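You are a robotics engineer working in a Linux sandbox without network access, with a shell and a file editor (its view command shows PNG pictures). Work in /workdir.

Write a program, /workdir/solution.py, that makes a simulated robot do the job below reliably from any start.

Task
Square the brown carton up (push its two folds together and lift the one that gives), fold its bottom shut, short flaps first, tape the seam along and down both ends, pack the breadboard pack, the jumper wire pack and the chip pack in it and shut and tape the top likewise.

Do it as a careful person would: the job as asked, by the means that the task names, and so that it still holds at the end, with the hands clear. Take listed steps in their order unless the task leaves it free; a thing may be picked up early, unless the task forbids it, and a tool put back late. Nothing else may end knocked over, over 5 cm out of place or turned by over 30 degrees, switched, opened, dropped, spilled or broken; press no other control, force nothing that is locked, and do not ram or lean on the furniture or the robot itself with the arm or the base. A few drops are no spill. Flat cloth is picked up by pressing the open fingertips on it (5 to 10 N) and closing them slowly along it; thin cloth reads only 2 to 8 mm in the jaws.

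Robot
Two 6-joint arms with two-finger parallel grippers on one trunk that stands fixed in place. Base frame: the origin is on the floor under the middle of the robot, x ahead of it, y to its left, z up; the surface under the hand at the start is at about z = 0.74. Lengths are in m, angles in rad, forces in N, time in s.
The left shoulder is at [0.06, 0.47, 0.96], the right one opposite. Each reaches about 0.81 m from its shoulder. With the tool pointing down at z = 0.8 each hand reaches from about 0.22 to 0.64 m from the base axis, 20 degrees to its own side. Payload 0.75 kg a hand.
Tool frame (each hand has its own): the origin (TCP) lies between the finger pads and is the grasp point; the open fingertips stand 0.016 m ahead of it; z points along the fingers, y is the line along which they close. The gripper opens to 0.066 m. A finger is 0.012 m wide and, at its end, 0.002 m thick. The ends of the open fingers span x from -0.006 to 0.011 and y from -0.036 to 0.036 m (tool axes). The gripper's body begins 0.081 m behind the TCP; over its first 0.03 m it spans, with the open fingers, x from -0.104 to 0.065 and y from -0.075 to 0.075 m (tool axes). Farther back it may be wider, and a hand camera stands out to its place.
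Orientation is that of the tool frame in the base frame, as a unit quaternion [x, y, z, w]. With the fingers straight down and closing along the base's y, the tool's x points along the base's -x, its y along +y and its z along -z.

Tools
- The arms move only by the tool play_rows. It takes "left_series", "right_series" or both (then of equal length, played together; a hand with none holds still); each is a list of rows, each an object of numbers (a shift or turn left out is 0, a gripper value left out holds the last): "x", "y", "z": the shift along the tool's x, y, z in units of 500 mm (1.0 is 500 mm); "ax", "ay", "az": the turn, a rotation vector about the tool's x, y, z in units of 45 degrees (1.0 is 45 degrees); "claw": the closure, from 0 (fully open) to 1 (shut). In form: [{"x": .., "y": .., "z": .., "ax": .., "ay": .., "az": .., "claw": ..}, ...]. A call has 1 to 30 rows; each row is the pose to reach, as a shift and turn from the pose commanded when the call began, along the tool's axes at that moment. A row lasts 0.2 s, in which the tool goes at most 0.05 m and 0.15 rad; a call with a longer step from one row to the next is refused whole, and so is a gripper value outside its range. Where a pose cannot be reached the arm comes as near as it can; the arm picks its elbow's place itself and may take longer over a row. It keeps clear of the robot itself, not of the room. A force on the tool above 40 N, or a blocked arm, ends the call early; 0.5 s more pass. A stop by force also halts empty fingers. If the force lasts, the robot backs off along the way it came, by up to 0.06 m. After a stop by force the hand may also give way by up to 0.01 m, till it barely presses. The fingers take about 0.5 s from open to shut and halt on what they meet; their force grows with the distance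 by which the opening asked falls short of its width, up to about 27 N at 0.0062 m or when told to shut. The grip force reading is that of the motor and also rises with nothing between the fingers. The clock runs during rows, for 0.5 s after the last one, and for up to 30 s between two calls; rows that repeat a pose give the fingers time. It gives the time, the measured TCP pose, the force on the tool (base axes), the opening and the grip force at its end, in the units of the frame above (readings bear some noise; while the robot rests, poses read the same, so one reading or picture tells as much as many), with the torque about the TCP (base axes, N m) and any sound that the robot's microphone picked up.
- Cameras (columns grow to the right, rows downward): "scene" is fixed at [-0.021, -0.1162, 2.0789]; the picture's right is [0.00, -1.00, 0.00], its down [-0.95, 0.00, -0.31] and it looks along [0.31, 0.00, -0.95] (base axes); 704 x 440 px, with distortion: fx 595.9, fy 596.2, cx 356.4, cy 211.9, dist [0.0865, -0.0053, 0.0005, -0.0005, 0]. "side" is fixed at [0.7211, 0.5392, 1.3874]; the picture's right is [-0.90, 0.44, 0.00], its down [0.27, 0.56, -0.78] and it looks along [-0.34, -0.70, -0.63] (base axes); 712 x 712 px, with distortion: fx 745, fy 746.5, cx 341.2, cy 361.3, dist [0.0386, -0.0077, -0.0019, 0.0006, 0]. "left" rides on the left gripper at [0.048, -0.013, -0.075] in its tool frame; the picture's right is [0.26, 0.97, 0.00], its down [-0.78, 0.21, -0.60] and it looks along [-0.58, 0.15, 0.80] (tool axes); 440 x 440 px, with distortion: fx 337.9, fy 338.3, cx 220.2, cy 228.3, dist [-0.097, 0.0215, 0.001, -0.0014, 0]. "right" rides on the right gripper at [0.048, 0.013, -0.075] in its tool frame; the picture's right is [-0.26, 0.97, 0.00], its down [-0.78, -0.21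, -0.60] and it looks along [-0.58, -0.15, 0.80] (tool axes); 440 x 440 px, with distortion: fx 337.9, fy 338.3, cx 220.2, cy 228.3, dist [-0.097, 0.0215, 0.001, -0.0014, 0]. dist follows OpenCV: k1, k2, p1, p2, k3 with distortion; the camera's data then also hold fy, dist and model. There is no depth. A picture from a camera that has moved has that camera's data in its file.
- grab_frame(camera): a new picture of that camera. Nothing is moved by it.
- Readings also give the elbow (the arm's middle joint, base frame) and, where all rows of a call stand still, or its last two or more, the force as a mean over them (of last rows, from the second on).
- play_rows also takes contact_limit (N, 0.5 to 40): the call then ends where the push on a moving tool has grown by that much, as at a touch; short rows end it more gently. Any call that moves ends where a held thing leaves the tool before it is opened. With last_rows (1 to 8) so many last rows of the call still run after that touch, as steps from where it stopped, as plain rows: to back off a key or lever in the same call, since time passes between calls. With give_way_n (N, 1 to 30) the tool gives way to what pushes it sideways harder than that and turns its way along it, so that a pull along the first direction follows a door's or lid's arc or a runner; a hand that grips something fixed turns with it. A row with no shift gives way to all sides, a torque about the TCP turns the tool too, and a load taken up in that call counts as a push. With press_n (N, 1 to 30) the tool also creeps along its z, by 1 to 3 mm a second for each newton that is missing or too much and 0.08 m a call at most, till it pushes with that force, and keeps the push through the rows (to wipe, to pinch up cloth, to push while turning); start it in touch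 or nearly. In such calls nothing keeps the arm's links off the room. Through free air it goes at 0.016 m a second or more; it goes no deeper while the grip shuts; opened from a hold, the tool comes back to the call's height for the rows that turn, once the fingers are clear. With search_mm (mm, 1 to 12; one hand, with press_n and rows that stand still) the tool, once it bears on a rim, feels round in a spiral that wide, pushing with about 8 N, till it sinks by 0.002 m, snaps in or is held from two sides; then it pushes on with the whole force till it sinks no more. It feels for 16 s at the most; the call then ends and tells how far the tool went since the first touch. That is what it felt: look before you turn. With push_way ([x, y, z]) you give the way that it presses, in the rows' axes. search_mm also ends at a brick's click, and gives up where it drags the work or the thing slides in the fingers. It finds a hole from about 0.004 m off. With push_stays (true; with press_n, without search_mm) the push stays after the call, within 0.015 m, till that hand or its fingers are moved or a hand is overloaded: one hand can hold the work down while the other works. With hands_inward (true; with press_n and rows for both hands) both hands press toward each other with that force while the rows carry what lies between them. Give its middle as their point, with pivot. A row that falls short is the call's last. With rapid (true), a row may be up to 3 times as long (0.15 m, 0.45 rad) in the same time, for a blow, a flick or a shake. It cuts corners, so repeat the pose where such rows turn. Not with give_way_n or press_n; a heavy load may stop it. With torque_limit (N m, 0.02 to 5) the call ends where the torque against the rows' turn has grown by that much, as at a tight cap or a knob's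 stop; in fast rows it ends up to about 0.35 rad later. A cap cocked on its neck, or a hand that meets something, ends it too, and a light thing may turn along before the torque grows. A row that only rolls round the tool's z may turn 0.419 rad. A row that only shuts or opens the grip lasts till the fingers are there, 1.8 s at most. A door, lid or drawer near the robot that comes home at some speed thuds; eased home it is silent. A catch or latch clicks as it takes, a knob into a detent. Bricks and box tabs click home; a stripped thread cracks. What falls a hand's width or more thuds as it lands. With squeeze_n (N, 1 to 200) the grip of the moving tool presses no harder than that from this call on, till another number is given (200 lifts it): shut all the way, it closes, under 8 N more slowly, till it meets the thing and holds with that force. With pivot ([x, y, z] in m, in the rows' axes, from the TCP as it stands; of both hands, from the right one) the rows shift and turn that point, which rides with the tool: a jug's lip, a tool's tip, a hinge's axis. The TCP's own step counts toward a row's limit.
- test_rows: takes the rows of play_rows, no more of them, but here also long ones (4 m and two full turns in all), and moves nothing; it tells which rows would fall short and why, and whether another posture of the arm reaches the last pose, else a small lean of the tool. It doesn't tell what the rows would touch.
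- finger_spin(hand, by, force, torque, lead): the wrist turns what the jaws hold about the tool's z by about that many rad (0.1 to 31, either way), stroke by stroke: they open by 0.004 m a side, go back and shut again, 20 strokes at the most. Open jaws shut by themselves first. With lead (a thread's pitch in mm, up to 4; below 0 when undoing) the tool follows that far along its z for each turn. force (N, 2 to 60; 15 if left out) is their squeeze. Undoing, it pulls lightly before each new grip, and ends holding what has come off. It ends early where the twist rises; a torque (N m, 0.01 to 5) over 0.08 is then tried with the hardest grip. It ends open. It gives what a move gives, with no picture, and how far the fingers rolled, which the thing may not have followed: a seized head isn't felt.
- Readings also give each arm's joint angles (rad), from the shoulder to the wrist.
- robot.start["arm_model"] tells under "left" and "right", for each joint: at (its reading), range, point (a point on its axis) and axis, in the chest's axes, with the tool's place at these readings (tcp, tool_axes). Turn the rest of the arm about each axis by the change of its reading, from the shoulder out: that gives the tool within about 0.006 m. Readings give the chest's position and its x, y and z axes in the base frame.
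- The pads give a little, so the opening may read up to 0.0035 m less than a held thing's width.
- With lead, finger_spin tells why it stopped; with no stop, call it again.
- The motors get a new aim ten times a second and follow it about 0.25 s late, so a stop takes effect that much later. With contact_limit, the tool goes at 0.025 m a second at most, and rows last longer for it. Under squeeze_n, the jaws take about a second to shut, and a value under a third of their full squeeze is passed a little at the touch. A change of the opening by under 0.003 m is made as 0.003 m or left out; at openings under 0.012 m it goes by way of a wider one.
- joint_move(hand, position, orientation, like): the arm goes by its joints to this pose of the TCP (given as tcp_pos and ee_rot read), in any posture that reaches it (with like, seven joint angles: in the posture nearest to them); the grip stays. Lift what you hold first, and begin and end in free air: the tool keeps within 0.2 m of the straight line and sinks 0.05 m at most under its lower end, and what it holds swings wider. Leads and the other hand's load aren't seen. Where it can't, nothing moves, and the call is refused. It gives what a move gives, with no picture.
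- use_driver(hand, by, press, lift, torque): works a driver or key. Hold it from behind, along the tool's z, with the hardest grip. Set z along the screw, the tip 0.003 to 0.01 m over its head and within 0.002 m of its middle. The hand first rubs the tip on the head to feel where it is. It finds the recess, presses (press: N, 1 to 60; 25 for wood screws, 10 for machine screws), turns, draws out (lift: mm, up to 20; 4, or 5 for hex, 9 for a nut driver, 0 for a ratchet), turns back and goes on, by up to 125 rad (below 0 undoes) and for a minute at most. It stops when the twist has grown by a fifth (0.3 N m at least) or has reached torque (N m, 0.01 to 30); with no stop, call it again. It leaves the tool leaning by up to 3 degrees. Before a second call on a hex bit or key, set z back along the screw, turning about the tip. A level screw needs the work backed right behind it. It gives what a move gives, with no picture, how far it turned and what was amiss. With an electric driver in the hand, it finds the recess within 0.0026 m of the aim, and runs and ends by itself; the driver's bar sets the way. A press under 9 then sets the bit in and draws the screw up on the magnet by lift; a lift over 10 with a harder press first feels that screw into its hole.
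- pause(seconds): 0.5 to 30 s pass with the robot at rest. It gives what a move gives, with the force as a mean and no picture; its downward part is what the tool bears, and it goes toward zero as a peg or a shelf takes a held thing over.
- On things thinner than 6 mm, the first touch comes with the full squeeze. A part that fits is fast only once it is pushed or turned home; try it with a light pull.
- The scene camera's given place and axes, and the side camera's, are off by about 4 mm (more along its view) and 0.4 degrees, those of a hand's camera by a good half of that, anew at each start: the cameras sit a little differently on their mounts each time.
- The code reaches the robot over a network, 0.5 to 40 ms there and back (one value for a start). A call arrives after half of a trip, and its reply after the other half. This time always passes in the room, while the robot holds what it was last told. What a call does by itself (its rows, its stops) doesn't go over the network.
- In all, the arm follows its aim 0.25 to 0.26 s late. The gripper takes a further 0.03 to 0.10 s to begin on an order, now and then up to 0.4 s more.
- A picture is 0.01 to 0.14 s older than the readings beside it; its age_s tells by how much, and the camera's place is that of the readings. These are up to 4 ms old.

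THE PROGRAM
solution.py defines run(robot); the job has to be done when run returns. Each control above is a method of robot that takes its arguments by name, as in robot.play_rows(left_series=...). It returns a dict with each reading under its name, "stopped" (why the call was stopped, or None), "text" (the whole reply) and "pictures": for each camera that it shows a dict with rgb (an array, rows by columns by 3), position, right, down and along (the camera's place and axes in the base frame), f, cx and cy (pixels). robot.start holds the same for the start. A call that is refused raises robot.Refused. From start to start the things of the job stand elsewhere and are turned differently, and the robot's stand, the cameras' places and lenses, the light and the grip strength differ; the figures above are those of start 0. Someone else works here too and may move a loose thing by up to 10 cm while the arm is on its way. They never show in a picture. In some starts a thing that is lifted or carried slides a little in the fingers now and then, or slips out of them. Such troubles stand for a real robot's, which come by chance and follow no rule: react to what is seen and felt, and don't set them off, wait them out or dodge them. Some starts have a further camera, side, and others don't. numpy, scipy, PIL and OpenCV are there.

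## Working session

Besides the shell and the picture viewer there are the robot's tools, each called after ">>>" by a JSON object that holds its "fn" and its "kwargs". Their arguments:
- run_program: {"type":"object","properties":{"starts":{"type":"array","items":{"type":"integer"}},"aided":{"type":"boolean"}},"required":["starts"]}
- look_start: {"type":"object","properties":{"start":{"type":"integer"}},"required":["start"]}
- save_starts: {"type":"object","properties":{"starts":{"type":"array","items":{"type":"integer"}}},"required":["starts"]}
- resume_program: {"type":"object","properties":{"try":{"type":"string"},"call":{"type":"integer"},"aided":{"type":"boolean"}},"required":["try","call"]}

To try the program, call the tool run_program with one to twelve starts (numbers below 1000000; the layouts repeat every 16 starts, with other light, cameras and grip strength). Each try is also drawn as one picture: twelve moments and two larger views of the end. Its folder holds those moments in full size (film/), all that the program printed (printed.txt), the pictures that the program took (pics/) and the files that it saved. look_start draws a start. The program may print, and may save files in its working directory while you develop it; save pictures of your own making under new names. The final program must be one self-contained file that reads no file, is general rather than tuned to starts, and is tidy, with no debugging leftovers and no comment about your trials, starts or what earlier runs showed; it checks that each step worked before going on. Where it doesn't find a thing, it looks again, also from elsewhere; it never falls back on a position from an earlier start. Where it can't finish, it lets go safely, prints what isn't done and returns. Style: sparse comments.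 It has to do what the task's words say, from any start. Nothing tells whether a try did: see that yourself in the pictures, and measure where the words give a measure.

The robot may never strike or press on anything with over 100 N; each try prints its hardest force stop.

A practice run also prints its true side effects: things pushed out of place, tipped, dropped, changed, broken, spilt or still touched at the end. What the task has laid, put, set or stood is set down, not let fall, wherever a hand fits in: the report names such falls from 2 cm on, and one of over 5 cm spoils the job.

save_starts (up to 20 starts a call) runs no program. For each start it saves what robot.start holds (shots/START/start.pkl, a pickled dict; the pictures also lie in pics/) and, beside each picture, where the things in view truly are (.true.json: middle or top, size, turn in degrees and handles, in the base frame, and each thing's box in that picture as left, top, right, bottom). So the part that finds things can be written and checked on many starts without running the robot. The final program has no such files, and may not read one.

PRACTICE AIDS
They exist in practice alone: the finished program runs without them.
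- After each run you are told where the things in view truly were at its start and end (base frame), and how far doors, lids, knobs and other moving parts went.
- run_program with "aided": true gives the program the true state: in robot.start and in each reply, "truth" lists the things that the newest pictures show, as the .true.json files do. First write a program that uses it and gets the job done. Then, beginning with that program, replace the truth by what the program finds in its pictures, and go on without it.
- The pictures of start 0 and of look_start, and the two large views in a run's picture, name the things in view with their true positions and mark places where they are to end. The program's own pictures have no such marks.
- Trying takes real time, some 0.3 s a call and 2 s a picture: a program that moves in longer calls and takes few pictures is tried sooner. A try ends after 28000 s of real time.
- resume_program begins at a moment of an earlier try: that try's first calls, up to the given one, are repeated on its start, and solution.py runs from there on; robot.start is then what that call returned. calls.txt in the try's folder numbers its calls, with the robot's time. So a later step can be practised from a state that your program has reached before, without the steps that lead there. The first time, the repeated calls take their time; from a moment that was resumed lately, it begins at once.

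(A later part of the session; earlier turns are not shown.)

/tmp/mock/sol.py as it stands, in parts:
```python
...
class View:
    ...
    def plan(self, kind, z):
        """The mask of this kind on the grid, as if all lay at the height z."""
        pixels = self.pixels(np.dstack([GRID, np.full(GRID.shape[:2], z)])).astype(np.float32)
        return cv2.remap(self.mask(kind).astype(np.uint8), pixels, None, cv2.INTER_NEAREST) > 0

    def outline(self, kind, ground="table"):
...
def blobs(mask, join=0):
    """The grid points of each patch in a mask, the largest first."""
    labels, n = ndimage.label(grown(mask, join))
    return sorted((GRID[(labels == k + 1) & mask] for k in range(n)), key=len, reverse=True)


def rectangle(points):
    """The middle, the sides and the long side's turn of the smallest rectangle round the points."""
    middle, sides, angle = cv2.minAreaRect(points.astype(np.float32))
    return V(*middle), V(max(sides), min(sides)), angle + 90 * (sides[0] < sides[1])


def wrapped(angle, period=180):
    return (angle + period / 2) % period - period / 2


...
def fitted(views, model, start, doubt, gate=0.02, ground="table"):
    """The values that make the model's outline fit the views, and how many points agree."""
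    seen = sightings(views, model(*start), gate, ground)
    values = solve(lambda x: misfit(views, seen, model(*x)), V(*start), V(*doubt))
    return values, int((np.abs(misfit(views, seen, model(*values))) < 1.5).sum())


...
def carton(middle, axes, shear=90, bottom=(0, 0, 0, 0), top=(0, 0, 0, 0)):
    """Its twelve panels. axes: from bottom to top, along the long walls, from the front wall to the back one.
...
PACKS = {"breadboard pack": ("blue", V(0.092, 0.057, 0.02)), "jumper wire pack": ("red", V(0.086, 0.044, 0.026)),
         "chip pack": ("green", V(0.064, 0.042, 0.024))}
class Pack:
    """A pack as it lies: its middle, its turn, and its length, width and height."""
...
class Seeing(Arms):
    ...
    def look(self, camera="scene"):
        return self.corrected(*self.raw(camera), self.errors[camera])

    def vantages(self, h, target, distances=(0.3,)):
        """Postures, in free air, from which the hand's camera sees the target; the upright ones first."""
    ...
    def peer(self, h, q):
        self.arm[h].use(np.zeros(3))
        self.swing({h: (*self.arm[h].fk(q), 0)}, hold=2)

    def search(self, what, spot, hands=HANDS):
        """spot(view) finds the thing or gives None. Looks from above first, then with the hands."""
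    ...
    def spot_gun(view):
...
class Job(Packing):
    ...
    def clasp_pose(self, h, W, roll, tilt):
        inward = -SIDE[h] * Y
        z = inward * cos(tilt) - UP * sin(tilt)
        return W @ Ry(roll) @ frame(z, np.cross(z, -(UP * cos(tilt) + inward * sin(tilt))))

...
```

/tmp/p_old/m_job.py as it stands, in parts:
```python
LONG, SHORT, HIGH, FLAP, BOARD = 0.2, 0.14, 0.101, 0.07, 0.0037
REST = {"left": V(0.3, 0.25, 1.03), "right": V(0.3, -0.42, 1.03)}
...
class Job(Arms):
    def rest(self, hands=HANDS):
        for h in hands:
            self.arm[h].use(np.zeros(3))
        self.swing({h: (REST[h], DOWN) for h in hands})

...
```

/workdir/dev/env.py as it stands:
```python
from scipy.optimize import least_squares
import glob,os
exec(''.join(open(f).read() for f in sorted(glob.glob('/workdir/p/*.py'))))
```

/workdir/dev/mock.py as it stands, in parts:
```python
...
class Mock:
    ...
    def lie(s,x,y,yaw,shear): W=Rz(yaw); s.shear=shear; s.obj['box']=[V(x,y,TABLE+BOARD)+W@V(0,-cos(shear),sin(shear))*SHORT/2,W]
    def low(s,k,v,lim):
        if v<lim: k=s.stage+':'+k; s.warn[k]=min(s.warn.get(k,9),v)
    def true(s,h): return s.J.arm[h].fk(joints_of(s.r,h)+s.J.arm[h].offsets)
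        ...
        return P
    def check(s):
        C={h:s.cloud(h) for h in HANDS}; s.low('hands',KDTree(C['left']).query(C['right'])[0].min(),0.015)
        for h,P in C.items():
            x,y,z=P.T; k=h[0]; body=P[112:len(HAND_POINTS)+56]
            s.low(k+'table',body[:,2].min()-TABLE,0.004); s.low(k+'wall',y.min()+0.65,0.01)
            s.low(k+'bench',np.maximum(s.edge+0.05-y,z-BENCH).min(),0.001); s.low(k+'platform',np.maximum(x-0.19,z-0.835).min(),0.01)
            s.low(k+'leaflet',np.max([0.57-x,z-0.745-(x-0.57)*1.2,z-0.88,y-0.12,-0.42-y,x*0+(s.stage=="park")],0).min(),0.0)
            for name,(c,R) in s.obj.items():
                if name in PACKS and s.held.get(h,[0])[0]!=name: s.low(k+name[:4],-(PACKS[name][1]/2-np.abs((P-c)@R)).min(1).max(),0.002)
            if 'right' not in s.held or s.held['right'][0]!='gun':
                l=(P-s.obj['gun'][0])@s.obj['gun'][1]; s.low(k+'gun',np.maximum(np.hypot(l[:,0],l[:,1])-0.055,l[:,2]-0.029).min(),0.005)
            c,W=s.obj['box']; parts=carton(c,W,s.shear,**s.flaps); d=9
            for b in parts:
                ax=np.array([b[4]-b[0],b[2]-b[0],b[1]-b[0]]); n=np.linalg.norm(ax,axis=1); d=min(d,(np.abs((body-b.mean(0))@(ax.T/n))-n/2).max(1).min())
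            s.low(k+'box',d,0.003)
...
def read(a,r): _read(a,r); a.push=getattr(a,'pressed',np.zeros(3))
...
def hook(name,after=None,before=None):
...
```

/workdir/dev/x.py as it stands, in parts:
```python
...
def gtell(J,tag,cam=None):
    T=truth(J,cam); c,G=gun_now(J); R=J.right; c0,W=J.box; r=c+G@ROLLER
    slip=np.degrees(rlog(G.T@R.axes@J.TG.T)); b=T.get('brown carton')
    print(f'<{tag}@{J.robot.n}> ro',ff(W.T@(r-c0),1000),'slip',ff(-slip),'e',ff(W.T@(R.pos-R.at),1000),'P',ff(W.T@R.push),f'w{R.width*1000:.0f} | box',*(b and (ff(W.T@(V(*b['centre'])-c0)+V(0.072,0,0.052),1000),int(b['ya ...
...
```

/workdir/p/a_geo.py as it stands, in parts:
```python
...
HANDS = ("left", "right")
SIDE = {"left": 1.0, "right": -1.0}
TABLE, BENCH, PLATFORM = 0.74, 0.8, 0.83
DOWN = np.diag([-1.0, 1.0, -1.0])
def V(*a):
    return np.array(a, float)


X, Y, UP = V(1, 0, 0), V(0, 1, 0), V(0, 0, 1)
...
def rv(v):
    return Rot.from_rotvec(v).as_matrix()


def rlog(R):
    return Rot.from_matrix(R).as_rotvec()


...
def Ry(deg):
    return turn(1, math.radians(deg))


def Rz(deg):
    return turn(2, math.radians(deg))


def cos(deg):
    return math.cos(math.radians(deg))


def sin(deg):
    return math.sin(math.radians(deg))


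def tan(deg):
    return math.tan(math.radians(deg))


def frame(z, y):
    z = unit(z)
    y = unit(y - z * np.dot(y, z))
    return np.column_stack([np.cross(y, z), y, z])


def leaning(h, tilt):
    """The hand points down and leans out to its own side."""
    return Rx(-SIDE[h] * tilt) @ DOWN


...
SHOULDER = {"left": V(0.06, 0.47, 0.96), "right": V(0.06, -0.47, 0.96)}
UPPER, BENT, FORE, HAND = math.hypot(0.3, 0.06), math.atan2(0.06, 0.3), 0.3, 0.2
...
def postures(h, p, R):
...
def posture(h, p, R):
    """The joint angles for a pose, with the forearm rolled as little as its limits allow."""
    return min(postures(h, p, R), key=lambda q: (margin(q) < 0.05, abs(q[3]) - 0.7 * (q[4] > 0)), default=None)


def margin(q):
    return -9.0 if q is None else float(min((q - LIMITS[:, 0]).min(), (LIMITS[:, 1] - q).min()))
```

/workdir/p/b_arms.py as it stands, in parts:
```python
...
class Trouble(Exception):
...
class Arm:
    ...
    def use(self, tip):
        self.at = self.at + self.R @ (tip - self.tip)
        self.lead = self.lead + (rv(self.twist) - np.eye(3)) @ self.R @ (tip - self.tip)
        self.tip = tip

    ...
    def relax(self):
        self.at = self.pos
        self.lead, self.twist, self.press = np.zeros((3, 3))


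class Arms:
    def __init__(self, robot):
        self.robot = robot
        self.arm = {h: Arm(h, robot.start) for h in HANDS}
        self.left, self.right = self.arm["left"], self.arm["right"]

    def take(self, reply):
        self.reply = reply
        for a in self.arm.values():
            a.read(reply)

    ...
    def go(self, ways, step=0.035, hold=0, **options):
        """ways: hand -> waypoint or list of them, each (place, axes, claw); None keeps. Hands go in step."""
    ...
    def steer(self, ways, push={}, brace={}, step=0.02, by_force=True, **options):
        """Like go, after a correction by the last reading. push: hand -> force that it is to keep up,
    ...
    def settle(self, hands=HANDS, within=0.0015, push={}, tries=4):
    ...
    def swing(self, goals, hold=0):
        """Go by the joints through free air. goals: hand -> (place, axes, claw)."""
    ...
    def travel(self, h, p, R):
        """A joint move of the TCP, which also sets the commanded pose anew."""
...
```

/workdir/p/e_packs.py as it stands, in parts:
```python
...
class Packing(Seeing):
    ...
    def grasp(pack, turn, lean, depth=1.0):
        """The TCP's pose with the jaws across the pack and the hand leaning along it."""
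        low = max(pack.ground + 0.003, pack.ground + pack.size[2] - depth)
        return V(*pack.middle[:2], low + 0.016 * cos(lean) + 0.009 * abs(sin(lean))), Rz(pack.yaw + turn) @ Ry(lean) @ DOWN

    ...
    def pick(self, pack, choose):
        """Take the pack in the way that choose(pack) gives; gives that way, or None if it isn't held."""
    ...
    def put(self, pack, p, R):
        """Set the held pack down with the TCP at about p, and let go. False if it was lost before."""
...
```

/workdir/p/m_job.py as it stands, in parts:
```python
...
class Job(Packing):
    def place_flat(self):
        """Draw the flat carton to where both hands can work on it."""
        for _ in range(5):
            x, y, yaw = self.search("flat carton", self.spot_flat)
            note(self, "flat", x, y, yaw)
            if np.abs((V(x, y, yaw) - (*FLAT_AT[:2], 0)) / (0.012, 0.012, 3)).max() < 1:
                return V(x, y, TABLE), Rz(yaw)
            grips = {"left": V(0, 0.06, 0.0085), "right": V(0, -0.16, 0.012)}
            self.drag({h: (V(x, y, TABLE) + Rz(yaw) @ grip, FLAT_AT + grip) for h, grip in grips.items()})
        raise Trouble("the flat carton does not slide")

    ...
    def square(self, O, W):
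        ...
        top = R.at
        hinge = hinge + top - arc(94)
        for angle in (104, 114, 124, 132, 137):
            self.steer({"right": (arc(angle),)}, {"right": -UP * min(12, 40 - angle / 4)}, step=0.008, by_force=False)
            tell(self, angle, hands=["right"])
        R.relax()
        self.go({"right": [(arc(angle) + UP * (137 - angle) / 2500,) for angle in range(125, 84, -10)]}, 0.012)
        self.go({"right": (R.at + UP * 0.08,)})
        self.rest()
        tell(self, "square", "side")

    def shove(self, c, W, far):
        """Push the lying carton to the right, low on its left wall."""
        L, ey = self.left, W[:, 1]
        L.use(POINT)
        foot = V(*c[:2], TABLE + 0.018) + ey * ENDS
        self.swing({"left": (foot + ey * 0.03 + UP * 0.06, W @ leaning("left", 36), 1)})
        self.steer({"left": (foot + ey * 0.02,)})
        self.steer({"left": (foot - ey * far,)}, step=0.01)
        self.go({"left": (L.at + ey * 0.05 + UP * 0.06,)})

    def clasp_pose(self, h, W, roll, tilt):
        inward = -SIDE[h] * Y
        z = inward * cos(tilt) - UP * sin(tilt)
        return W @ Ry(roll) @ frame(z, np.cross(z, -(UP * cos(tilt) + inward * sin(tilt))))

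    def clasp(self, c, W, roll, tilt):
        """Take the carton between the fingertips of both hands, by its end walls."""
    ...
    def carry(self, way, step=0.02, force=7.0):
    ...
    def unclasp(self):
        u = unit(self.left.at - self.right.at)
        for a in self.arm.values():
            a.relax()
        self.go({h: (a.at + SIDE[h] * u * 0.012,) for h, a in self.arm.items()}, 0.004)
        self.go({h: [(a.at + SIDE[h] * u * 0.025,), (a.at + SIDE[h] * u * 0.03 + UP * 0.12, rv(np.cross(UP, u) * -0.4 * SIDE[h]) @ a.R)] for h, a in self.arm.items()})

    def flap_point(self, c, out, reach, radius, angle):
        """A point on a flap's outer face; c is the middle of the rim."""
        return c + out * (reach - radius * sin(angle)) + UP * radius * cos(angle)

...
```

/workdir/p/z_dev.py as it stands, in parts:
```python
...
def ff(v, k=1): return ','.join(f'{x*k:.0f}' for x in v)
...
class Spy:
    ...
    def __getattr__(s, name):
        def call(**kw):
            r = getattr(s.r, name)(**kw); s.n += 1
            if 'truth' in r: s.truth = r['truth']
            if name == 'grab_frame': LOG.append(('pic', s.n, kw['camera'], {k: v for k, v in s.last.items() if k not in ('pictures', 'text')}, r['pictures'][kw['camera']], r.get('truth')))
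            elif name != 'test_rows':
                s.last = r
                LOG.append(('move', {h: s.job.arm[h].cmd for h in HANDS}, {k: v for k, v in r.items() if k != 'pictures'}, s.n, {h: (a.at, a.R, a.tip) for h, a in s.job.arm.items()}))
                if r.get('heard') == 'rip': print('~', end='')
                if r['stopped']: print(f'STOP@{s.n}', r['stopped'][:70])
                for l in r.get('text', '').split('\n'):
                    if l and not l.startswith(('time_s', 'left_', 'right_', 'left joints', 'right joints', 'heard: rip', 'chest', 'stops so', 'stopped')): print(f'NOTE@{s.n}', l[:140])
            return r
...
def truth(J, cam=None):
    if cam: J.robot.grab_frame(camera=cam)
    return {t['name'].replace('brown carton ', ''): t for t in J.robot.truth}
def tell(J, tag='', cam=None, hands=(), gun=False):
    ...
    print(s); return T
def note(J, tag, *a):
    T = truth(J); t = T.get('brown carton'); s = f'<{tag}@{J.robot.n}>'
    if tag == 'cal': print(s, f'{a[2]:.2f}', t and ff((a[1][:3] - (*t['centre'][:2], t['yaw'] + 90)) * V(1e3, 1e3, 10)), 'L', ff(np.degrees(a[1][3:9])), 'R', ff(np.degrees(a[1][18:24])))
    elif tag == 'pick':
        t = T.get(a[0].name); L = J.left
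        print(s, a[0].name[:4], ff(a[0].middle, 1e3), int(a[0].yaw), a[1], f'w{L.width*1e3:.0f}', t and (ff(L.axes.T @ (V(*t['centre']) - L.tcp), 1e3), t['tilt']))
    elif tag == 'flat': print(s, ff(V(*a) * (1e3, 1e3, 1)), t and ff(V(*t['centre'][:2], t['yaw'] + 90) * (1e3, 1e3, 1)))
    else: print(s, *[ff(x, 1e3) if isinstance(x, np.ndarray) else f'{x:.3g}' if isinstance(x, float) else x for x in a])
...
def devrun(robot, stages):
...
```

View /workdir/v/m.png

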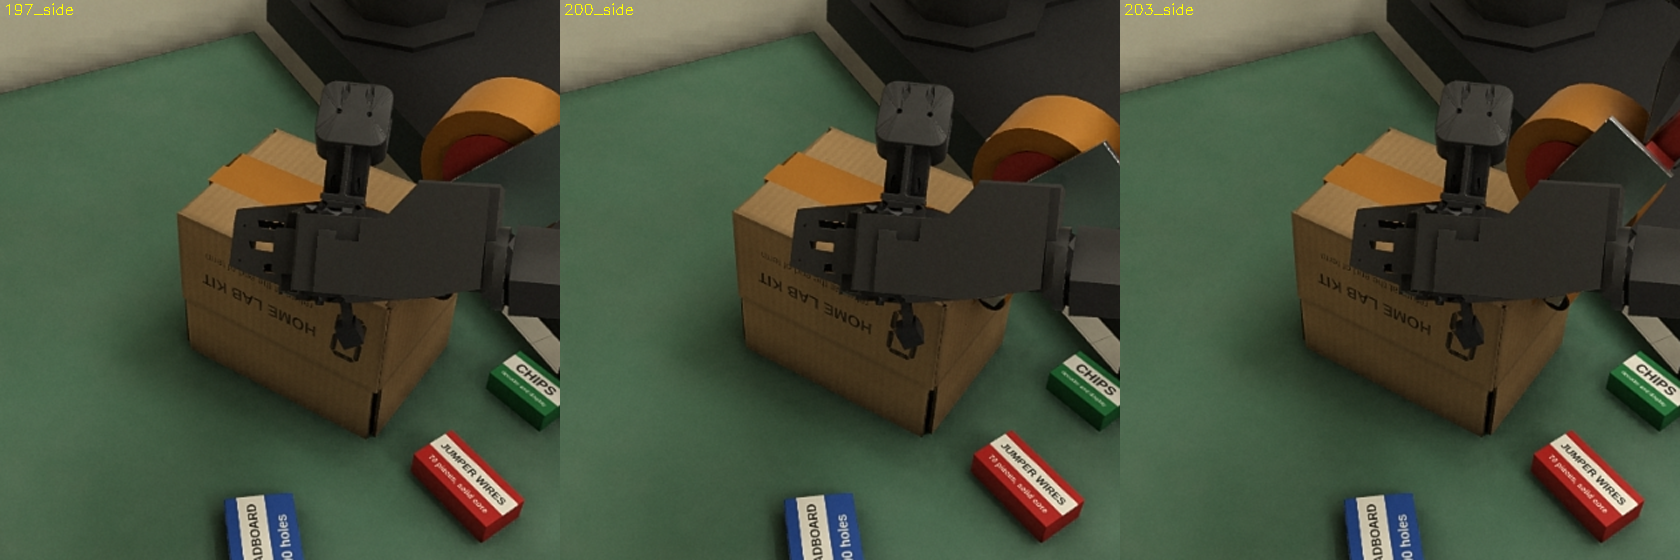

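```bash
cd /workdir
python3 - <<'E'
s=open('p/m_job.py').read()
sq=s[s.index('    def place_flat'):s.index('    def shove')]
cl=s[s.index('    def clasp_pose'):s.index('    def flap_point')]
open('dev/old_m_job.py','w').write(s)
head='''

# Squaring the carton up and turning it

ENDS = LONG / 2 + BOARD
FLAT_AT = V(0.36, -0.04, TABLE)
TURN_AT, STAND_AT, LOAD_AT, TAPE_AT = V(0.37, -0.09), V(0.34, -0.09), V(0.36, -0.035), V(0.37, -0.1)
RIM = {"bottom": 0.912, "top": 0.847}


class Box:
    """The standing carton: the middle c of its upper rim, u along the seam and v across it.
    Flap angles go far, right, near, left."""

    def __init__(self, end, x, y, yaw, shear=90, *flaps):
        self.end, self.c, self.yaw, self.shear, self.flaps = end, V(x, y, RIM[end]), yaw, shear, flaps or (0,) * 4
        self.W = Rz(yaw)
        self.v, self.u = self.W[:, 0], self.W[:, 1]

    def at(self, u, v, z):
        return self.c + self.W @ V(v, u, z)

    def model(self):
        lower = (90 * (self.end == "top"),) * 4
        return {"card": carton(self.c - UP * HIGH / 2, self.W @ Ry(-90), self.shear, lower, self.flaps)}


class Turning(Packing):
    @staticmethod
    def spot_tube(view):
        for points in blobs(view.plan("card", TABLE + 0.07), 2)[:1]:
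            middle, _, angle = rectangle(points)
            yaw = wrapped(angle, 90)
            fits = [fitted([view], lying, (*middle + Rz(yaw)[:2, 1] * SHORT / 2 * cos(shear), yaw, shear), (0.02, 0.02, 5, 15))
                    for shear in (2, 25, 50, 80)]
            values, agree = max(fits, key=lambda fit: fit[1])
            return values if agree > 100 else None

    @staticmethod
    def spot_box(view, end, flaps):
        for points in blobs(view.plan("card", RIM[end]) | view.plan("roll", RIM[end]), 3)[:1]:
            middle, sides, angle = rectangle(points)
            values, agree = fitted([view], lambda *x: Box(end, *x).model(), (*middle, wrapped(angle - 90), 90, *flaps),
                                   (0.02, 0.02, 5, 5, 15, 15, 15, 15), 0.03)
            note(None, "spot", sides, agree, len(view.outline("card")))
            if agree > 100:
                return Box(end, *values)

    def find_box(self, end, flaps=(0, 0, 0, 0)):
        box = self.search("standing carton", lambda view: self.spot_box(view, end, flaps))
        note(self, "box", box)
        return box

'''
tail='''    def stand(self, x, y, yaw, shear):
        """Take up the lying tube and stand it on its top flaps."""
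        W, level, rise = Rz(yaw), np.eye(3), 0.031
        grip = V(x, y, TABLE + BOARD + SHORT / 2 + rise) - W[:, 1] * (SHORT / 2 + rise) / tan(shear)
        high, down = V(*TURN_AT, 0.91), V(*TURN_AT, RIM["bottom"] - HIGH / 2)
        self.clasp(grip, W, 90, 0)
        self.carry([(grip + UP * 0.03, W, 90, 0)])
        self.carry([(high, level, 90, 0)])
        for roll in range(105, 181, 15):
            self.carry([(high, level, roll, (90 - roll) / 9)], 0.012)
        self.carry([(down + UP * 0.01, level, 180, -10)], 0.01)
        self.carry([(down - UP * 0.002, level, 180, -10)], 0.005)
        self.unclasp()

    def slide(self, box, goal):
        """Shift and turn the standing carton on the table."""
        self.clasp(box.at(0, 0, -0.035), box.W, 0, 35)
        for part in (0.25, 0.5, 0.75, 1):
            self.carry([(box.c + (goal.c - box.c) * part - UP * 0.034, Rz(box.yaw + (goal.yaw - box.yaw) * part), 0, 35)], 0.012)
        self.unclasp()

    def flip(self, box):
        """Turn the carton over onto its taped bottom."""
        level, below = np.eye(3), 0.046
        grip, high = box.at(0, 0, -below), V(*TURN_AT, 0.905)
        down = V(*LOAD_AT, RIM["top"] - HIGH + below)
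        self.clasp(grip, box.W, 180, -15)
        self.carry([(grip + UP * 0.02, box.W, 180, -15)])
        self.carry([(high, level, 180, -15)])
        for roll in range(165, -1, -15):
            self.carry([(high, level, roll, (90 - roll) / 6)], 0.012)
        self.carry([(V(*LOAD_AT, 0.86), level, 0, 18)], 0.012)
        self.carry([(down + UP * 0.01, level, 0, 20)], 0.01)
        self.carry([(down - UP * 0.002, level, 0, 20)], 0.005)
        self.unclasp()
'''
cl=cl.rstrip()+'\n        self.rest()\n\n'
open('p/m_job.py','w').write(head+sq+cl+tail)
E
cat > p/n_flaps.py <<'E'


# Folding the flaps

class Folding(Turning):
    def fold_short(self, box):
        """Crease both short flaps far in, so that they stay down."""
        at = lambda h, r, angle: box.at(SIDE[h] * (LONG / 2 - r * sin(angle)), 0, r * cos(angle) - 0.005)
        for a in self.arm.values():
            a.use(V(0, 0, 0.012))
        self.swing({h: (at(h, 0.06, -35) + UP * 0.08, box.W @ leaning(h, 25), 1) for h in HANDS})
        self.steer({h: (at(h, 0.06, -25),) for h in HANDS})
        self.steer({h: (at(h, 0.055, -10),) for h in HANDS})
        for angle in range(10, 141, 20):
            k = np.clip((angle - 50) / 70, 0, 1)
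            self.steer({h: (at(h, 0.052 - 0.017 * k, angle - 4), box.W @ leaning(h, 25 - 5 * k)) for h in HANDS}, step=0.01)
        self.go({h: (a.at + UP * 0.12 + SIDE[h] * box.u * 0.02, box.W @ leaning(h, 25)) for h, a in self.arm.items()})
        self.rest()

    @staticmethod
    def flap_grip(h, box, angle, back=0.0, out=0.0):
        """The right hand's pose at the right end of the far long flap, or the left's at the left end of the near one."""
        u, v = -SIDE[h] * box.u, -SIDE[h] * box.v
        along, normal = UP * cos(angle) - v * sin(angle), v * cos(angle) + UP * sin(angle)
        tilt = 75 if h == "left" else 60
        R = frame(u * sin(tilt) - along * cos(tilt), -SIDE[h] * normal)
        return box.c + v * (SHORT + BOARD) / 2 - u * 0.077 + along * 0.051 + normal * out - R[:, 2] * back, R

    def pinch_flap(self, h, box, angle):
        self.arm[h].use(np.zeros(3))
        self.swing({h: (*self.flap_grip(h, box, angle, 0.07), 0)})
        self.steer({h: self.flap_grip(h, box, angle)})
        self.steer({h: (None, None, 1)}, hold=4)
        note(self, "pinch", h, self.arm[h].width * 1000)

    def fold_long(self, found, box):
        """The right hand takes the far long flap, draws the carton to `box` and folds that flap while the
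        left keeps the short flaps down. Then the left folds the near one and is left holding both."""
        L = self.left
        u, v, W = box.u, box.v, box.W
        self.pinch_flap("right", found, 0)
        p, R = self.flap_grip("right", box, 0)
        self.go({"right": (p + UP * 0.002, R)}, 0.01)
        L.use(V(0, -0.0345, 0.015))
        self.swing({"left": (box.at(0.073, 0, 0.13), W @ leaning("left", 25), 0)})
        self.steer({"left": [(box.at(0.003, 0, 0.076),), (box.at(-0.047, 0.015, 0.061),)], "right": (p,)})
        self.steer({"left": [(box.at(-0.047, 0.015, -0.003),), (box.at(-0.047, -0.004, -0.005),)]}, step=0.008)
        for angle in (20, 40):
            self.steer({"right": self.flap_grip("right", box, angle)}, step=0.012)
        self.go({"left": [(L.at + UP * 0.06 + u * 0.01,), (L.at + UP * 0.13 + u * 0.1,)]}, 0.015)
        self.steer({"right": [self.flap_grip("right", box, angle) for angle in (54, 70)]}, step=0.012)
        self.pinch_flap("left", box, 0)
        for angle in (25, 50, 72):
            self.steer({"left": self.flap_grip("left", box, angle)}, step=0.012)
        self.go({"left": self.flap_grip("left", box, 42)}, 0.02)
        self.go({"left": (None, None, 0.5)}, hold=3)
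        self.go({"left": self.flap_grip("left", box, 42, 0.08)}, 0.02)
        tell(self, "free")
        near = lambda angle: box.at(0.04, 0.037 * sin(angle) - SHORT / 2 - BOARD * cos(angle), 0.001 + 0.037 * cos(angle) + BOARD * sin(angle))
        L.use(V(0.011, -0.0335, 0.016))
        self.swing({"left": (near(34) + UP * 0.06, W @ leaning("left", 42) @ Rz(90), 0)})
        self.steer({"left": (near(34) + UP * 0.01,)})
        for angle in (50, 72):
            self.steer({"left": (near(angle),)}, brace={"left": -UP * (angle - 40) / 3}, step=0.008)
        self.go({"right": (*self.flap_grip("right", box, 70, 0, 0.004), 0.7)}, hold=3)
        self.go({"right": self.flap_grip("right", box, 70, 0.08, 0.006)}, 0.015)
        self.steer({"left": (near(90),)}, {"left": -UP * 22}, step=0.008, by_force=False)
        tell(self, "long", "side", hands=["left"])
        self.rest(["right"])
E
cat > p/o_tape.py <<'E'


# Taping

GUN_GRIP, GUN_TOOL = V(-0.0843, -0.027, 0.026), Ry(-38) @ DOWN
ROLLER, ROLLER_RADIUS = GUN_TOOL.T @ (V(0.104, -0.0597, 0.029) - GUN_GRIP), 0.0125
GUN_WEIGHT = UP * 4.5
WALL = ENDS + ROLLER_RADIUS


class Taping(Folding):
    def take_gun(self):
        R = self.right
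        for _ in range(4):
            pose = self.search("tape gun", self.spot_gun, ["right"])
            self.peer("right", self.vantages("right", V(*pose[:2], TABLE) - Rz(pose[2])[:, 0] * 0.04, (0.3, 0.26))[0])
            view = self.look("right")
            pose = self.spot_gun(view)
            if pose is None:
                self.rest(["right"])
                continue
            p, A = V(*pose[:2], TABLE) + Rz(pose[2]) @ GUN_GRIP, Rz(pose[2]) @ GUN_TOOL
            self.swing({"right": (p - A[:, 2] * 0.03 + UP * 0.06, A, 0)})
            again, agree = fitted([self.look(), self.look("right")], gun, pose, (0.01, 0.01, 3))
            note(self, "gun", pose, again, agree)
            if agree > 30 and np.linalg.norm(again[:2] - pose[:2]) < 0.006:
                self.steer({"right": (p + UP * 0.012,)})
                self.steer({"right": (p,)}, step=0.006)
                self.settle(["right"], 0.001)
                self.go({"right": (None, None, 1)}, hold=5)
                if self.holds_gun():
                    self.gun_place = p, A
                    self.steer({"right": (p + UP * 0.24,)}, brace={"right": GUN_WEIGHT})
                    R.use(ROLLER)
                    return
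                self.go({"right": (None, None, 0)}, hold=3)
            self.go({"right": (R.at + UP * 0.1,)})
            self.rest(["right"])
        raise Trouble("the tape gun could not be taken")

    def holds_gun(self):
        return 0.018 < self.right.width < 0.03

    def return_gun(self):
        R = self.right
        p, A = self.gun_place
        R.use(np.zeros(3))
        self.swing({"right": (V(0.42, -0.36, 1.12), A)})
        self.steer({"right": [(p + UP * 0.2,), (p + UP * 0.02,)]}, brace={"right": GUN_WEIGHT})
        self.steer({"right": (p + UP * 0.001,)}, brace={"right": GUN_WEIGHT}, step=0.008)
        self.go({"right": (None, None, 0)}, hold=3)
        self.go({"right": (p - A[:, 2] * 0.04 + UP * 0.1,)})
        self.gun_place = None
        self.rest(["right"])

    @staticmethod
    def roller_pose(box, u, z, lean):
        """The gun upright over the seam, leaning back by `lean`; z counts from the shut flaps."""
        return box.at(u, 0, z + 0.003), box.W @ np.column_stack([-UP, -Y, -X]) @ Rz(lean) @ GUN_TOOL

    def roll(self, box, u, z, lean, ahead=0.0, down=0.0, step=0.008):
        """Move the roller, pressing with these forces; gives how often the tape was heard to take."""
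        before = self.heard.count("rip")
        self.steer({"right": self.roller_pose(box, u, z, lean)}, brace={"right": GUN_WEIGHT + box.u * ahead - UP * down}, step=step)
        gtell(self, box, u, z, lean)
        return self.heard.count("rip") - before

    def stick(self, box, side, z, lean):
        """Press the roller against an end wall till the tape takes; gives the u that it took."""
        for depth in np.arange(0, 0.016, 0.003):
            if self.roll(box, side * (WALL - depth), z, lean, -side * 4):
                break
        return side * (WALL - depth)

    def hold_aside(self, box):
        """The left hand leaves the seam and holds the carton by the far flap."""
        L = self.left
        L.relax()
        self.go({"left": [(L.at + UP * 0.012,), (L.at + UP * 0.03 + box.u * 0.06,)]}, 0.012)
        L.use(V(0.011, 0, 0.016))
        spot = box.at(0.05, 0.05, 0.005)
        self.swing({"left": (spot + UP * 0.03, box.W @ Rz(-65) @ leaning("left", 45) @ Rz(90), 1)})
        self.steer({"left": (spot + UP * 0.006,)})
        self.steer({"left": (spot,)}, {"left": -UP * 16}, by_force=False)

    def tape(self, box):
        """One strip: up the right end, along the seam and down the left end."""
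        L, R = self.left, self.right
        self.take_gun()
        self.swing({"right": self.roller_pose(box, -WALL - 0.04, 0.09, 18)})
        self.roll(box, -WALL - 0.03, -0.04, 16, step=0.02)
        self.roll(box, -WALL - 0.008, -0.04, 15)
        u = self.stick(box, -1, -0.04, 15)
        self.roll(box, u + 0.001, -0.01, 15, 4)
        self.roll(box, -WALL - 0.002, 0.022, 16, 0, -2)
        self.roll(box, 0.008 - ENDS, 0.022, 16, 0, -1)
        self.roll(box, 0.008 - ENDS, ROLLER_RADIUS, 16, 1, 11)
        self.roll(box, -0.06, ROLLER_RADIUS, 16, 1, 12)
        self.roll(box, -0.025, ROLLER_RADIUS, 18, 1, 12)
        self.hold_aside(box)
        self.roll(box, 0.03, ROLLER_RADIUS, 24, 1, 12)
        self.roll(box, ENDS - 0.006, ROLLER_RADIUS, 36, 1, 12)
        self.roll(box, WALL + 0.003, 0.012, 50)
        self.roll(box, WALL + 0.003, -0.012, 52)
        u = self.stick(box, 1, -0.012, 52)
        self.roll(box, u - 0.001, -0.04, 52, -4)
        self.roll(box, WALL + 0.03, -0.04, 45)
        self.go({"right": (R.at + UP * 0.13,)})
        L.relax()
        self.go({"left": [(L.at + UP * 0.015,), (L.at + UP * 0.05 + box.u * 0.05 + box.v * 0.05,)]}, 0.015)
        self.return_gun()
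        self.rest()
E
cat > p/q_job.py <<'E'


# The job

class Job(Taping):
    def load(self, box):
        """Stack the packs in the middle, where the flaps pass them when they fold."""
        L = self.left
        floor = box.c[2] - HIGH + 0.002
        for name in PACKS:
            pack = self.packs[name]
            way = self.pick(pack, lambda pack: (wrapped(-pack.yaw, 360) + wrapped(pack.yaw), LOAD_LEAN, 0.014))
            goal = Pack(name, V(*box.c[:2], floor + pack.size[2] / 2), box.yaw, pack.size)
            p, R = self.grasp(goal, 0, *way[1:])
            self.go({"left": (V(*L.at[:2], 0.97),)})
            self.swing({"left": (V(*p[:2], 0.97), R)})
            self.put(pack, p, R)
            tell(self, name[:4], "side", hands=["left"])
            self.go({"left": (V(*p[:2], 0.97),)}, 0.02)
            floor += pack.size[2]
        self.rest()


LOAD_LEAN = -22
E
python3 - <<'E'
s=open('/workdir/p/b_arms.py').read()
s=s.replace('''        self.left, self.right = self.arm["left"], self.arm["right"]
''','''        self.left, self.right = self.arm["left"], self.arm["right"]
        self.heard = ""
''').replace('''        self.reply = reply
''','''        self.reply = reply
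        self.heard += reply.get("heard") or ""
''')
open('/workdir/p/b_arms.py','w').write(s)
s=open('/workdir/p/z_dev.py').read()
s=s.replace('''def note(J, tag, *a):
''','''def gtell(J, box, u, z, lean):
    T = truth(J); g = T.get('red tape gun'); R = J.right; s = f'<{u*1e3:.0f},{z*1e3:.0f},{lean}@{J.robot.n}>'; b = T.get('brown carton')
    if g and g['centre'][2] > 0.78:
        from scipy.optimize import least_squares
        c = V(*g['centre']); hd = V(*g['handles'][0]) - c; R0 = R.axes @ GUN_TOOL.T; y = math.radians(g['yaw'])
        def res(x):
            G = rv(x) @ R0
            return np.r_[(G @ V(-0.0935, -0.0175, 0) - hd) / 0.0005, (math.degrees(math.acos(np.clip(G[2, 2], -1, 1))) - g['tilt']) / 0.4, (G[1, 0] * math.cos(y) - G[0, 0] * math.sin(y)) / 0.01, x / 0.2]
        G = rv(least_squares(res, np.zeros(3)).x) @ R0
        s += ' ro ' + ff(box.W.T @ (c + G @ V(0.141, -0.05, 0) - box.at(0, 0, 0.003)), 1e3) + ' sl ' + ff(np.degrees(rlog(R0.T @ G)))
    s += f' e {ff(box.W.T @ (R.pos - R.at), 1e3)} P {ff(box.W.T @ R.push)}'
    if b and truebox(T) is not None: t = truebox(T); s += f' | {ff(box.W.T @ (t[:3] - box.c), 1e3)} {t[3]:.0f}'
    print(s)
def truebox(T):
    t = T.get('brown carton')
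    if not t or t['centre'][2] < 0.77: return None
    yaw = wrapped(t['yaw'] + 90); up = t['centre'][2] < 0.83
    return np.r_[V(*t['centre']) + Rz(yaw)[:, 0] * 0.072 * (-1 if up else 1) + UP * HIGH / 2, yaw]
def note(J, tag, *a):
    if J is None: return print(tag, *[ff(x, 1e3) if isinstance(x, np.ndarray) else x for x in a])
''').replace('''    elif tag == 'flat':''','''    elif tag == 'box':
        b = a[0]; tb = truebox(T); print(s, ff(b.c, 1e3), f'y{b.yaw:.0f} s{b.shear:.0f}', ff(b.flaps), '| true', tb is not None and ff(tb * (1e3, 1e3, 1e3, 1)), end=' '); tell(J)
    elif tag == 'gun': t = T.get('red tape gun'); print(s, ff(a[0] * (1e3, 1e3, 1)), ff(a[1] * (1e3, 1e3, 1)), a[2], t and ff(np.r_[V(*t['centre'][:2]) + (Rz(t['yaw']) @ V(.0373, .0095, 0))[:2], t['yaw']] * (1e3, 1e3, 1)))
    elif tag == 'flat':''').replace("if r.get('heard') == 'rip': print('~', end='')","if r.get('heard'): print(r['heard'].replace('rip', '~').replace(', ', ''), end='')").replace("'heard: rip'","'heard:'")
open('/workdir/p/z_dev.py','w').write(s)
E
cat > dev/x5.py <<'E'
def s_home(J):
    for h in HANDS: J.travel(h, REST[h], DOWN)
def s_flat(J): J.O=J.place_flat()
def s_square(J): J.square(*J.O)
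def s_stand(J):
    t=J.search('tube',J.spot_tube); print('tube',ff(t*(1e3,1e3,1,1))); tell(J); assert t[3]>65; J.stand(*t)
def s_short(end):
    return lambda J: J.fold_short(J.find_box(end))
def s_long(end):
    def f(J): J.box=Box(end,*TAPE_AT,38); J.fold_long(J.find_box(end,(0,70,0,70)),J.box)
    return f
def s_tape(J): J.tape(J.box)
def s_slide(J): J.slide(J.find_box('bottom',(90,)*4),Box('bottom',*STAND_AT,0))
def s_flip(J): J.flip(J.find_box('bottom',(90,)*4))
def s_load(J): J.load(J.find_box('top'))
def s_end(J): J.find_box('top',(90,)*4)
STAGES=[('home',s_home),('cal',Job.calibrate),('park',Job.park),('flat',s_flat),('square',s_square),('stand',s_stand),('short',s_short('bottom')),('long',s_long('bottom')),('tape',s_tape),('slide',s_slide),('flip',s_flip),('load',s_load),('short2',s_short('top')),('long2',s_long('top')),('tape2',s_tape),('fin',s_end)]
UNTIL='fin'
def run(robot):
    S=[(n,(lambda J,f=f:getattr(J,f.__name__)()) if f.__qualname__[0].isupper() else f) for n,f in STAGES]
    devrun(robot,S[:[n for n,f in S].index(UNTIL)+1])
E
cat > dev/hooks.py <<'E'
def dragged(J,moves,**k):
    if len(moves)==2: M.lie(*FLAT_AT[:2],0,2.2)
    else:
        a,b=moves['left']; k=min(PACKS,key=lambda k:np.linalg.norm(M.obj[k][0]-a)); M.obj[k][0]=M.obj[k][0]+b-a; print('drag',k)
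def setbox(b): M.obj['box']=[b.c-UP*HIGH/2,b.W@Ry(-90)]; M.shear=90; M.flaps=dict(bottom=(90*(b.end=='top'),)*4,top=b.flaps)
def away(*a,**k): M.obj['box'][0]=V(2,2,0)
def carried(J,way,*a,**k):
    if way[-1][0][2]>0.87 and way[-1][3]!=35 or getattr(M,'n',0)>3: away()
    M.n=getattr(M,'n',0)+1
def clasped(*a,**k): M.n=0
def unc(J):
    setbox({'stand':Box('bottom',*STAND_AT,0),'slide':Box('bottom',*STAND_AT,0,90,90,90,90,90),'flip':Box('top',*LOAD_AT,0)}[M.stage])
def hook2(name,before):
    old=getattr(Job,name)
    def new(J,*a,**k): before(J,*a,**k); return old(J,*a,**k)
    setattr(Job,name,new)
hook('travel'); hook('drag',dragged); hook('park'); hook('place_flat'); hook('square',lambda J,O,W:M.lie(*O[:2],0,84))
hook2('carry',carried); hook2('clasp',clasped); hook2('unclasp',unc); hook('stand'); hook('slide'); hook('flip'); hook('load'); hook('tape'); hook('take_gun'); hook('return_gun')
hook('fold_short',None,lambda J,b:setbox(Box(b.end,*b.c[:2],b.yaw,90,0,72,0,72)))
def pinched(J,h,b,a):
    if h=='left': setbox(Box(b.end,*b.c[:2],b.yaw,90,90,90,90,90))
    else: setbox(Box(b.end,*TAPE_AT,38,90,0,90,0,90))
old_pinch=Job.pinch_flap
def pinch(J,*a): old_pinch(J,*a); pinched(J,*a)
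Job.pinch_flap=pinch; hook('fold_long')
E
sed -i "s/    def check(s):/    def check(s):\n        e=getattr(s.J,'box',None); s.sfx='2' if e and (e.end=='top') else ''/; s/k=s.stage+':'+k;/k=s.stage+getattr(s,'sfx','')+':'+k;/" dev/mock.py
time python3 dev/mock.py dev/x5.py 6 v 2>&1 | cut -c1-900 | grep -v '^~*<-\?[0-9]*,' | tail -50
```

```text
6 t=157 calls 118 pics 15 EXC Trouble('the left arm cannot reach [0.369 0.028 0.911]') [('s_stand', 1401), ('new', 103), ('stand', 1077), ('new', 15), ('carry', 1058), ('go', 298), ('play', 253), ('order', 204)] call 137 park:lplatform=-6 park:lchip=-0 stand:lsing=3
<pick@20> jump 334,111,753 99 (180, 0) w44 None
<pick@32> brea 513,94,750 71 (180, -12) w57 None
drag chip pack
<pick@54> chip 320,79,752 102 (180, 0) w42 None
<flat@61> 312,-116,-1 None
<flat@70> 360,-39,-0 None
<pop@102> | L 360,60,748 e -0,-0,0 P -0,-18,0 | R 360,-271,816 e -0,0,-0 P 0,19,-4 
<90@109> | L 360,60,747 e 0,0,-0 P -0,-4,0 | R 360,-127,890 e -0,-0,-0 P 0,4,-3 
<press@112> | L 360,60,747 e 0,0,-0 P -0,-4,0 | R 360,-61,886 e 0,-0,-0 P 0,0,-12 
<104@115> | R 360,-37,883 e 0,-0,-0 P 0,0,-12 
<114@116> | R 360,-14,875 e 0,-0,-0 P 0,0,-12 
<124@117> | R 360,7,863 e 0,0,-0 P 0,0,-9 
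<132@118> | R 360,23,851 e 0,0,-0 P 0,0,-7 
<137@119> | R 360,31,842 e 0,0,-0 P 0,0,-6 
<square@123> 
tube 360,-30,0,80
<@124> 
EXC Trouble('the left arm cannot reach [0.369 0.028 0.911]') [('s_stand', 1401), ('new', 103), ('stand', 1077), ('new', 15), ('carry', 1058), ('go', 298), ('play', 253), ('order', 204)] call 137

real	0m5.717s
user	0m5.463s
sys	0m0.354s
```

```bash
cd /workdir && cat > /tmp/a.py <<'E'
exec(open('/workdir/dev/env.py').read())
for h in HANDS:
  for roll,tilt,c in [(0,35,(.34,-.09,.877)),(0,20,(.36,-.035,.79)),(0,15,(.37,-.09,.905)),(45,7,(.37,-.09,.905)),(90,0,(.36,-.04,.845)),(90,0,(.37,-.09,.91)),(135,-5,(.37,-.09,.91)),(180,-10,(.37,-.09,.91)),(180,-15,(.34,-.09,.866))]:
    R=Job.clasp_pose(None,h,np.eye(3),roll,tilt); p=V(*c)+SIDE[h]*Y*ENDS-R[:,2]*0.014
    print(h,roll,tilt,'x',np.round(R[:,0],1),[np.round(q,2).tolist() for q in postures(h,p,R)][0],np.round(postures(h,p,R)[1][3:],2))
E
python3 /tmp/a.py
```

```text
left 0 35 x [ 0.   0.6 -0.8] [-0.79, 0.43, 1.9, -1.55, 0.62, 2.06] [ 1.59 -0.62 -1.08]
left 0 20 x [ 0.   0.3 -0.9] [-0.59, 0.74, 2.01, -1.99, 1.03, 2.76] [ 1.15 -1.03 -0.38]
left 0 15 x [ 0.   0.3 -1. ] [-0.68, 0.53, 1.91, -1.94, 0.94, 2.47] [ 1.2  -0.94 -0.68]
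left 45 7 x [-0.7  0.1 -0.7] [-0.64, 0.65, 1.85, -1.98, 1.18, 1.77] [ 1.16 -1.18 -1.38]
left 90 0 x [-1.  0. -0.] [-0.57, 0.79, 2.01, -2.11, 1.39, 1.28] [ 1.03 -1.39 -1.86]
left 90 0 x [-1.  0. -0.] [-0.66, 0.65, 1.91, -2.15, 1.23, 1.1] [ 0.99 -1.23 -2.04]
left 135 -5 x [-0.7 -0.1  0.7] [-0.69, 0.6, 1.96, -2.2, 1.13, 0.33] [ 0.94 -1.13 -2.82]
left 180 -10 x [-0.  -0.2  1. ] [-0.67, 0.56, 1.92, -2.02, 1.03, -0.6] [ 1.12 -1.03  2.54]
left 180 -15 x [-0.  -0.3  1. ] [-0.73, 0.59, 2.0, -2.09, 0.98, -0.5] [ 1.05 -0.98  2.65]
right 0 35 x [ 0.  -0.6 -0.8] [0.35, 0.21, 2.3, 1.42, 0.89, -2.34] [-1.72 -0.89  0.8 ]
right 0 20 x [ 0.  -0.3 -0.9] [0.41, 0.7, 2.14, 1.86, 1.12, -2.84] [-1.28 -1.12  0.3 ]
right 0 15 x [ 0.  -0.3 -1. ] [0.22, 0.37, 2.24, 1.62, 1.23, -2.58] [-1.52 -1.23  0.56]
right 45 7 x [-0.7 -0.1 -0.7] [0.19, 0.51, 2.16, 1.63, 1.45, -1.89] [-1.52 -1.45  1.26]
right 90 0 x [-1.  0. -0.] [0.36, 0.76, 2.15, 1.92, 1.49, -1.35] [-1.22 -1.49  1.79]
right 90 0 x [-1.  0. -0.] [0.2, 0.53, 2.23, 1.76, 1.5, -1.19] [-1.39 -1.5   1.95]
right 135 -5 x [-0.7  0.1  0.7] [0.21, 0.47, 2.28, 1.8, 1.41, -0.41] [-1.34 -1.41  2.74]
right 180 -10 x [-0.   0.2  1. ] [0.21, 0.41, 2.24, 1.67, 1.32, 0.5] [-1.47 -1.32 -2.64]
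right 180 -15 x [-0.   0.3  1. ] [0.24, 0.45, 2.34, 1.71, 1.24, 0.36] [-1.43 -1.24 -2.78]
```

```bash
cd /workdir && sed -i 's/abs(q\[3\]) - 0.7 \* (q\[4\] > 0)/abs(q[3]) - 1.5 * (q[4] > 0)/' p/a_geo.py && python3 dev/mock.py dev/x5.py 6 v 2>&1 | cut -c1-900 | grep -v '^~*<-\?[0-9]*[,@]' | tail -50 | grep -v '^<p'
```

```text
6 t=195 calls 143 pics 17 EXC Trouble('the left arm cannot reach [ 0.388 -0.098  0.972]') [('f', 1405), ('new', 103), ('fold_long', 1148), ('steer', 307), ('go', 298), ('play', 253), ('order', 204)] call 164 park:lplatform=-6 park:lchip=-0 long:rbox=2
drag chip pack
<flat@61> 312,-116,-1 None
<flat@70> 360,-39,-0 None
<square@123> 
tube 360,-30,0,80
spot 228,206 216 646
<box@146> 339,-90,912 y-0 s90 -1,-0,1,-0 | true False <@146> 
spot 208,204 273 545
<box@159> 338,-89,912 y-0 s90 -1,72,1,73 | true False <@159> 
EXC Trouble('the left arm cannot reach [ 0.388 -0.098  0.972]') [('f', 1405), ('new', 103), ('fold_long', 1148), ('steer', 307), ('go', 298), ('play', 253), ('order', 204)] call 164
```

```bash
cd /workdir && cat > /tmp/scan.py <<'E'
exec(open('/workdir/dev/env.py').read())
import sys
class A:
    def __init__(s,h): s.h=h
def chk(h,at,R,tip):
    p=at-R@tip; q=posture(h,p,R); d=0.606-np.linalg.norm(p-R[:,2]*HAND-SHOULDER[h])
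    return d*1000, margin(q), (q[4] if q is not None else 0)
def poses(b):
    u,v,W=b.u,b.v,b.W; Z=np.zeros(3); o={}
    o['far0']=('right',*Job.flap_grip('right',b,0),Z); o['far70']=('right',*Job.flap_grip('right',b,70),Z); o['far70b']=('right',*Job.flap_grip('right',b,70,0.08),Z)
    t=V(0,-0.0345,0.015); o['sh_hi']=('left',b.at(-0.047,0.015,0.061),W@leaning('left',32),t); o['sh_lo']=('left',b.at(-0.047,0.015,-0.003),W@leaning('left',25),t)
    o['near0']=('left',*Job.flap_grip('left',b,0,0.07),Z); o['near72']=('left',*Job.flap_grip('left',b,72),Z); o['near42']=('left',*Job.flap_grip('left',b,42,0.08),Z)
    o['hold1']=('left',b.at(0.04,-0.033,0),W@leaning('left',42)@Rz(90),V(0.011,-0.0335,0.016)); o['hold1hi']=('left',b.at(0.04,-0.05,0.09),W@leaning('left',42)@Rz(90),V(0.011,-0.0335,0.016))
    o['hold2']=('left',b.at(0.05,0.05,0.035),W@Rz(-65)@leaning('left',45)@Rz(90),V(0.011,0,0.016))
    for n,a in dict(st=(-WALL-0.03,-0.04,16),st2=(-WALL,-0.04,15),st3=(-ENDS,0.022,16),mid=(-0.025,0.012,18),e1=(ENDS,0.012,36),e2=(WALL,0.012,50),e3=(WALL,-0.04,52),e4=(WALL+0.03,-0.04,45),e5=(WALL+0.03,0.09,45)).items(): o[n]=('right',*Job.roller_pose(b,*a),ROLLER)
    return o
if __name__=='__main__':
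  for x,y,yaw in eval(sys.argv[1]):
    s=''
    for end in RIM:
        r={k:chk(*v) for k,v in poses(Box(end,x,y,yaw)).items()}
        s+=' | '+' '.join(f'{k}:d{d:.0f}' for k,(d,m,q5) in r.items() if d<14)+' '+' '.join(f'{k}:m{m*100:.0f}' for k,(d,m,q5) in r.items() if m<0.2 and d>0)+' '+' '.join(f'{k}:s{q5*100:.0f}' for k,(d,m,q5) in r.items() if q5<0.3 and d>0)
    print(x,y,yaw,s)
E
python3 /tmp/scan.py "product((.33,.36),(-.1,-.08,-.06),(32,38,44))"
```

```text
0.33 -0.1 32  | e2:d2 e3:d12 e4:d4 e5:d-42  near0:s-65 near72:s-92 near42:s-75 | e5:d-16  near0:s-82 near72:s-108 near42:s-98 hold1:s27
0.33 -0.1 38  | e5:d-14  near72:s-91 near42:s-76 | e5:d13  near72:s-106 near42:s-97
0.33 -0.1 44  |  st2:m17 st3:m10 near72:s-91 near42:s-80 st:s-38 |   near72:s-105 near42:s-97 st:s19 st2:s24
0.33 -0.08 32  | e2:d-17 e3:d-8 e4:d-15 e5:d-60  near0:s-67 near72:s-96 near42:s-77 | e2:d0 e3:d3 e4:d-2 e5:d-35 e2:m8 e3:m6 near0:s-85 near72:s-112 near42:s-102 hold1:s22
0.33 -0.08 38  | e2:d13 e5:d-32  near72:s-95 near42:s-78 | e5:d-5  near72:s-111 near42:s-101 hold1:s30
0.33 -0.08 44  | e5:d-2 st:m11 st3:m16 near72:s-95 near42:s-82 |   near72:s-110 near42:s-101 st:s23 st2:s28
0.33 -0.06 32  | e1:d8 e2:d-36 e3:d-27 e4:d-35 e5:d-78  near0:s-68 near72:s-100 near42:s-80 | e2:d-19 e3:d-17 e4:d-22 e5:d-54  near0:s-88 near72:s-117 near42:s-106 hold1:s18
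0.33 -0.06 38  | e2:d-6 e3:d4 e4:d-4 e5:d-50 e3:m18 near72:s-99 near42:s-80 | e2:d12 e4:d10 e5:d-24 e3:m18 e4:m18 near72:s-116 near42:s-105 hold1:s26
0.33 -0.06 44  | e5:d-20 st:m20 near72:s-98 near42:s-84 | e5:d7  near72:s-115 near42:s-104 st:s26
0.36 -0.1 32  | e2:d3 e3:d13 e4:d5 e5:d-41  near0:s-61 near72:s-90 near42:s-73 | e5:d-15  near0:s-78 near72:s-105 near42:s-95 hold1:s28
0.36 -0.1 38  | e5:d-12  near72:s-88 near42:s-73 |   near0:s-81 near72:s-103 near42:s-94 st:s26
0.36 -0.1 44  |  st:m14 near72:s-88 near42:s-76 st:s-37 st2:s-40 st3:s-61 |  st:m16 st3:m17 near72:s-102 near42:s-94 st:s16 st2:s20
0.36 -0.08 32  | e2:d-16 e3:d-6 e4:d-14 e5:d-59  near0:s-62 near72:s-94 near42:s-76 | e2:d1 e3:d4 e4:d-1 e5:d-34 e2:m12 e3:m8 near0:s-81 near72:s-109 near42:s-99 hold1:s23
0.36 -0.08 38  | e5:d-29  near72:s-92 near42:s-76 | e5:d-3  near0:s-84 near72:s-108 near42:s-98 hold1:s29 st:s30
0.36 -0.08 44  | far0:d11 e5:d1 st2:m11 st3:m5 e5:m11 near72:s-92 near42:s-78 st:s-39 |  far0:m16 near72:s-107 near42:s-98 st:s20 st2:s24
0.36 -0.06 32  | e1:d7 e2:d-35 e3:d-26 e4:d-33 e5:d-77  near0:s-64 near72:s-98 near42:s-78 | e2:d-18 e3:d-15 e4:d-20 e5:d-52  near0:s-84 near72:s-114 near42:s-103 hold1:s19
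0.36 -0.06 38  | e2:d-4 e3:d6 e4:d-1 e5:d-47  near72:s-96 near42:s-78 | e2:d14 e4:d12 e5:d-21 e3:m20 near0:s-86 near72:s-113 near42:s-102 hold1:s25
0.36 -0.06 44  | far0:d2 e5:d-17 far0:m9 st:m5 st2:m19 st3:m11 near72:s-95 near42:s-80 | far0:d9 e5:d11 far0:m8 near72:s-112 near42:s-102 st:s23 st2:s27
```

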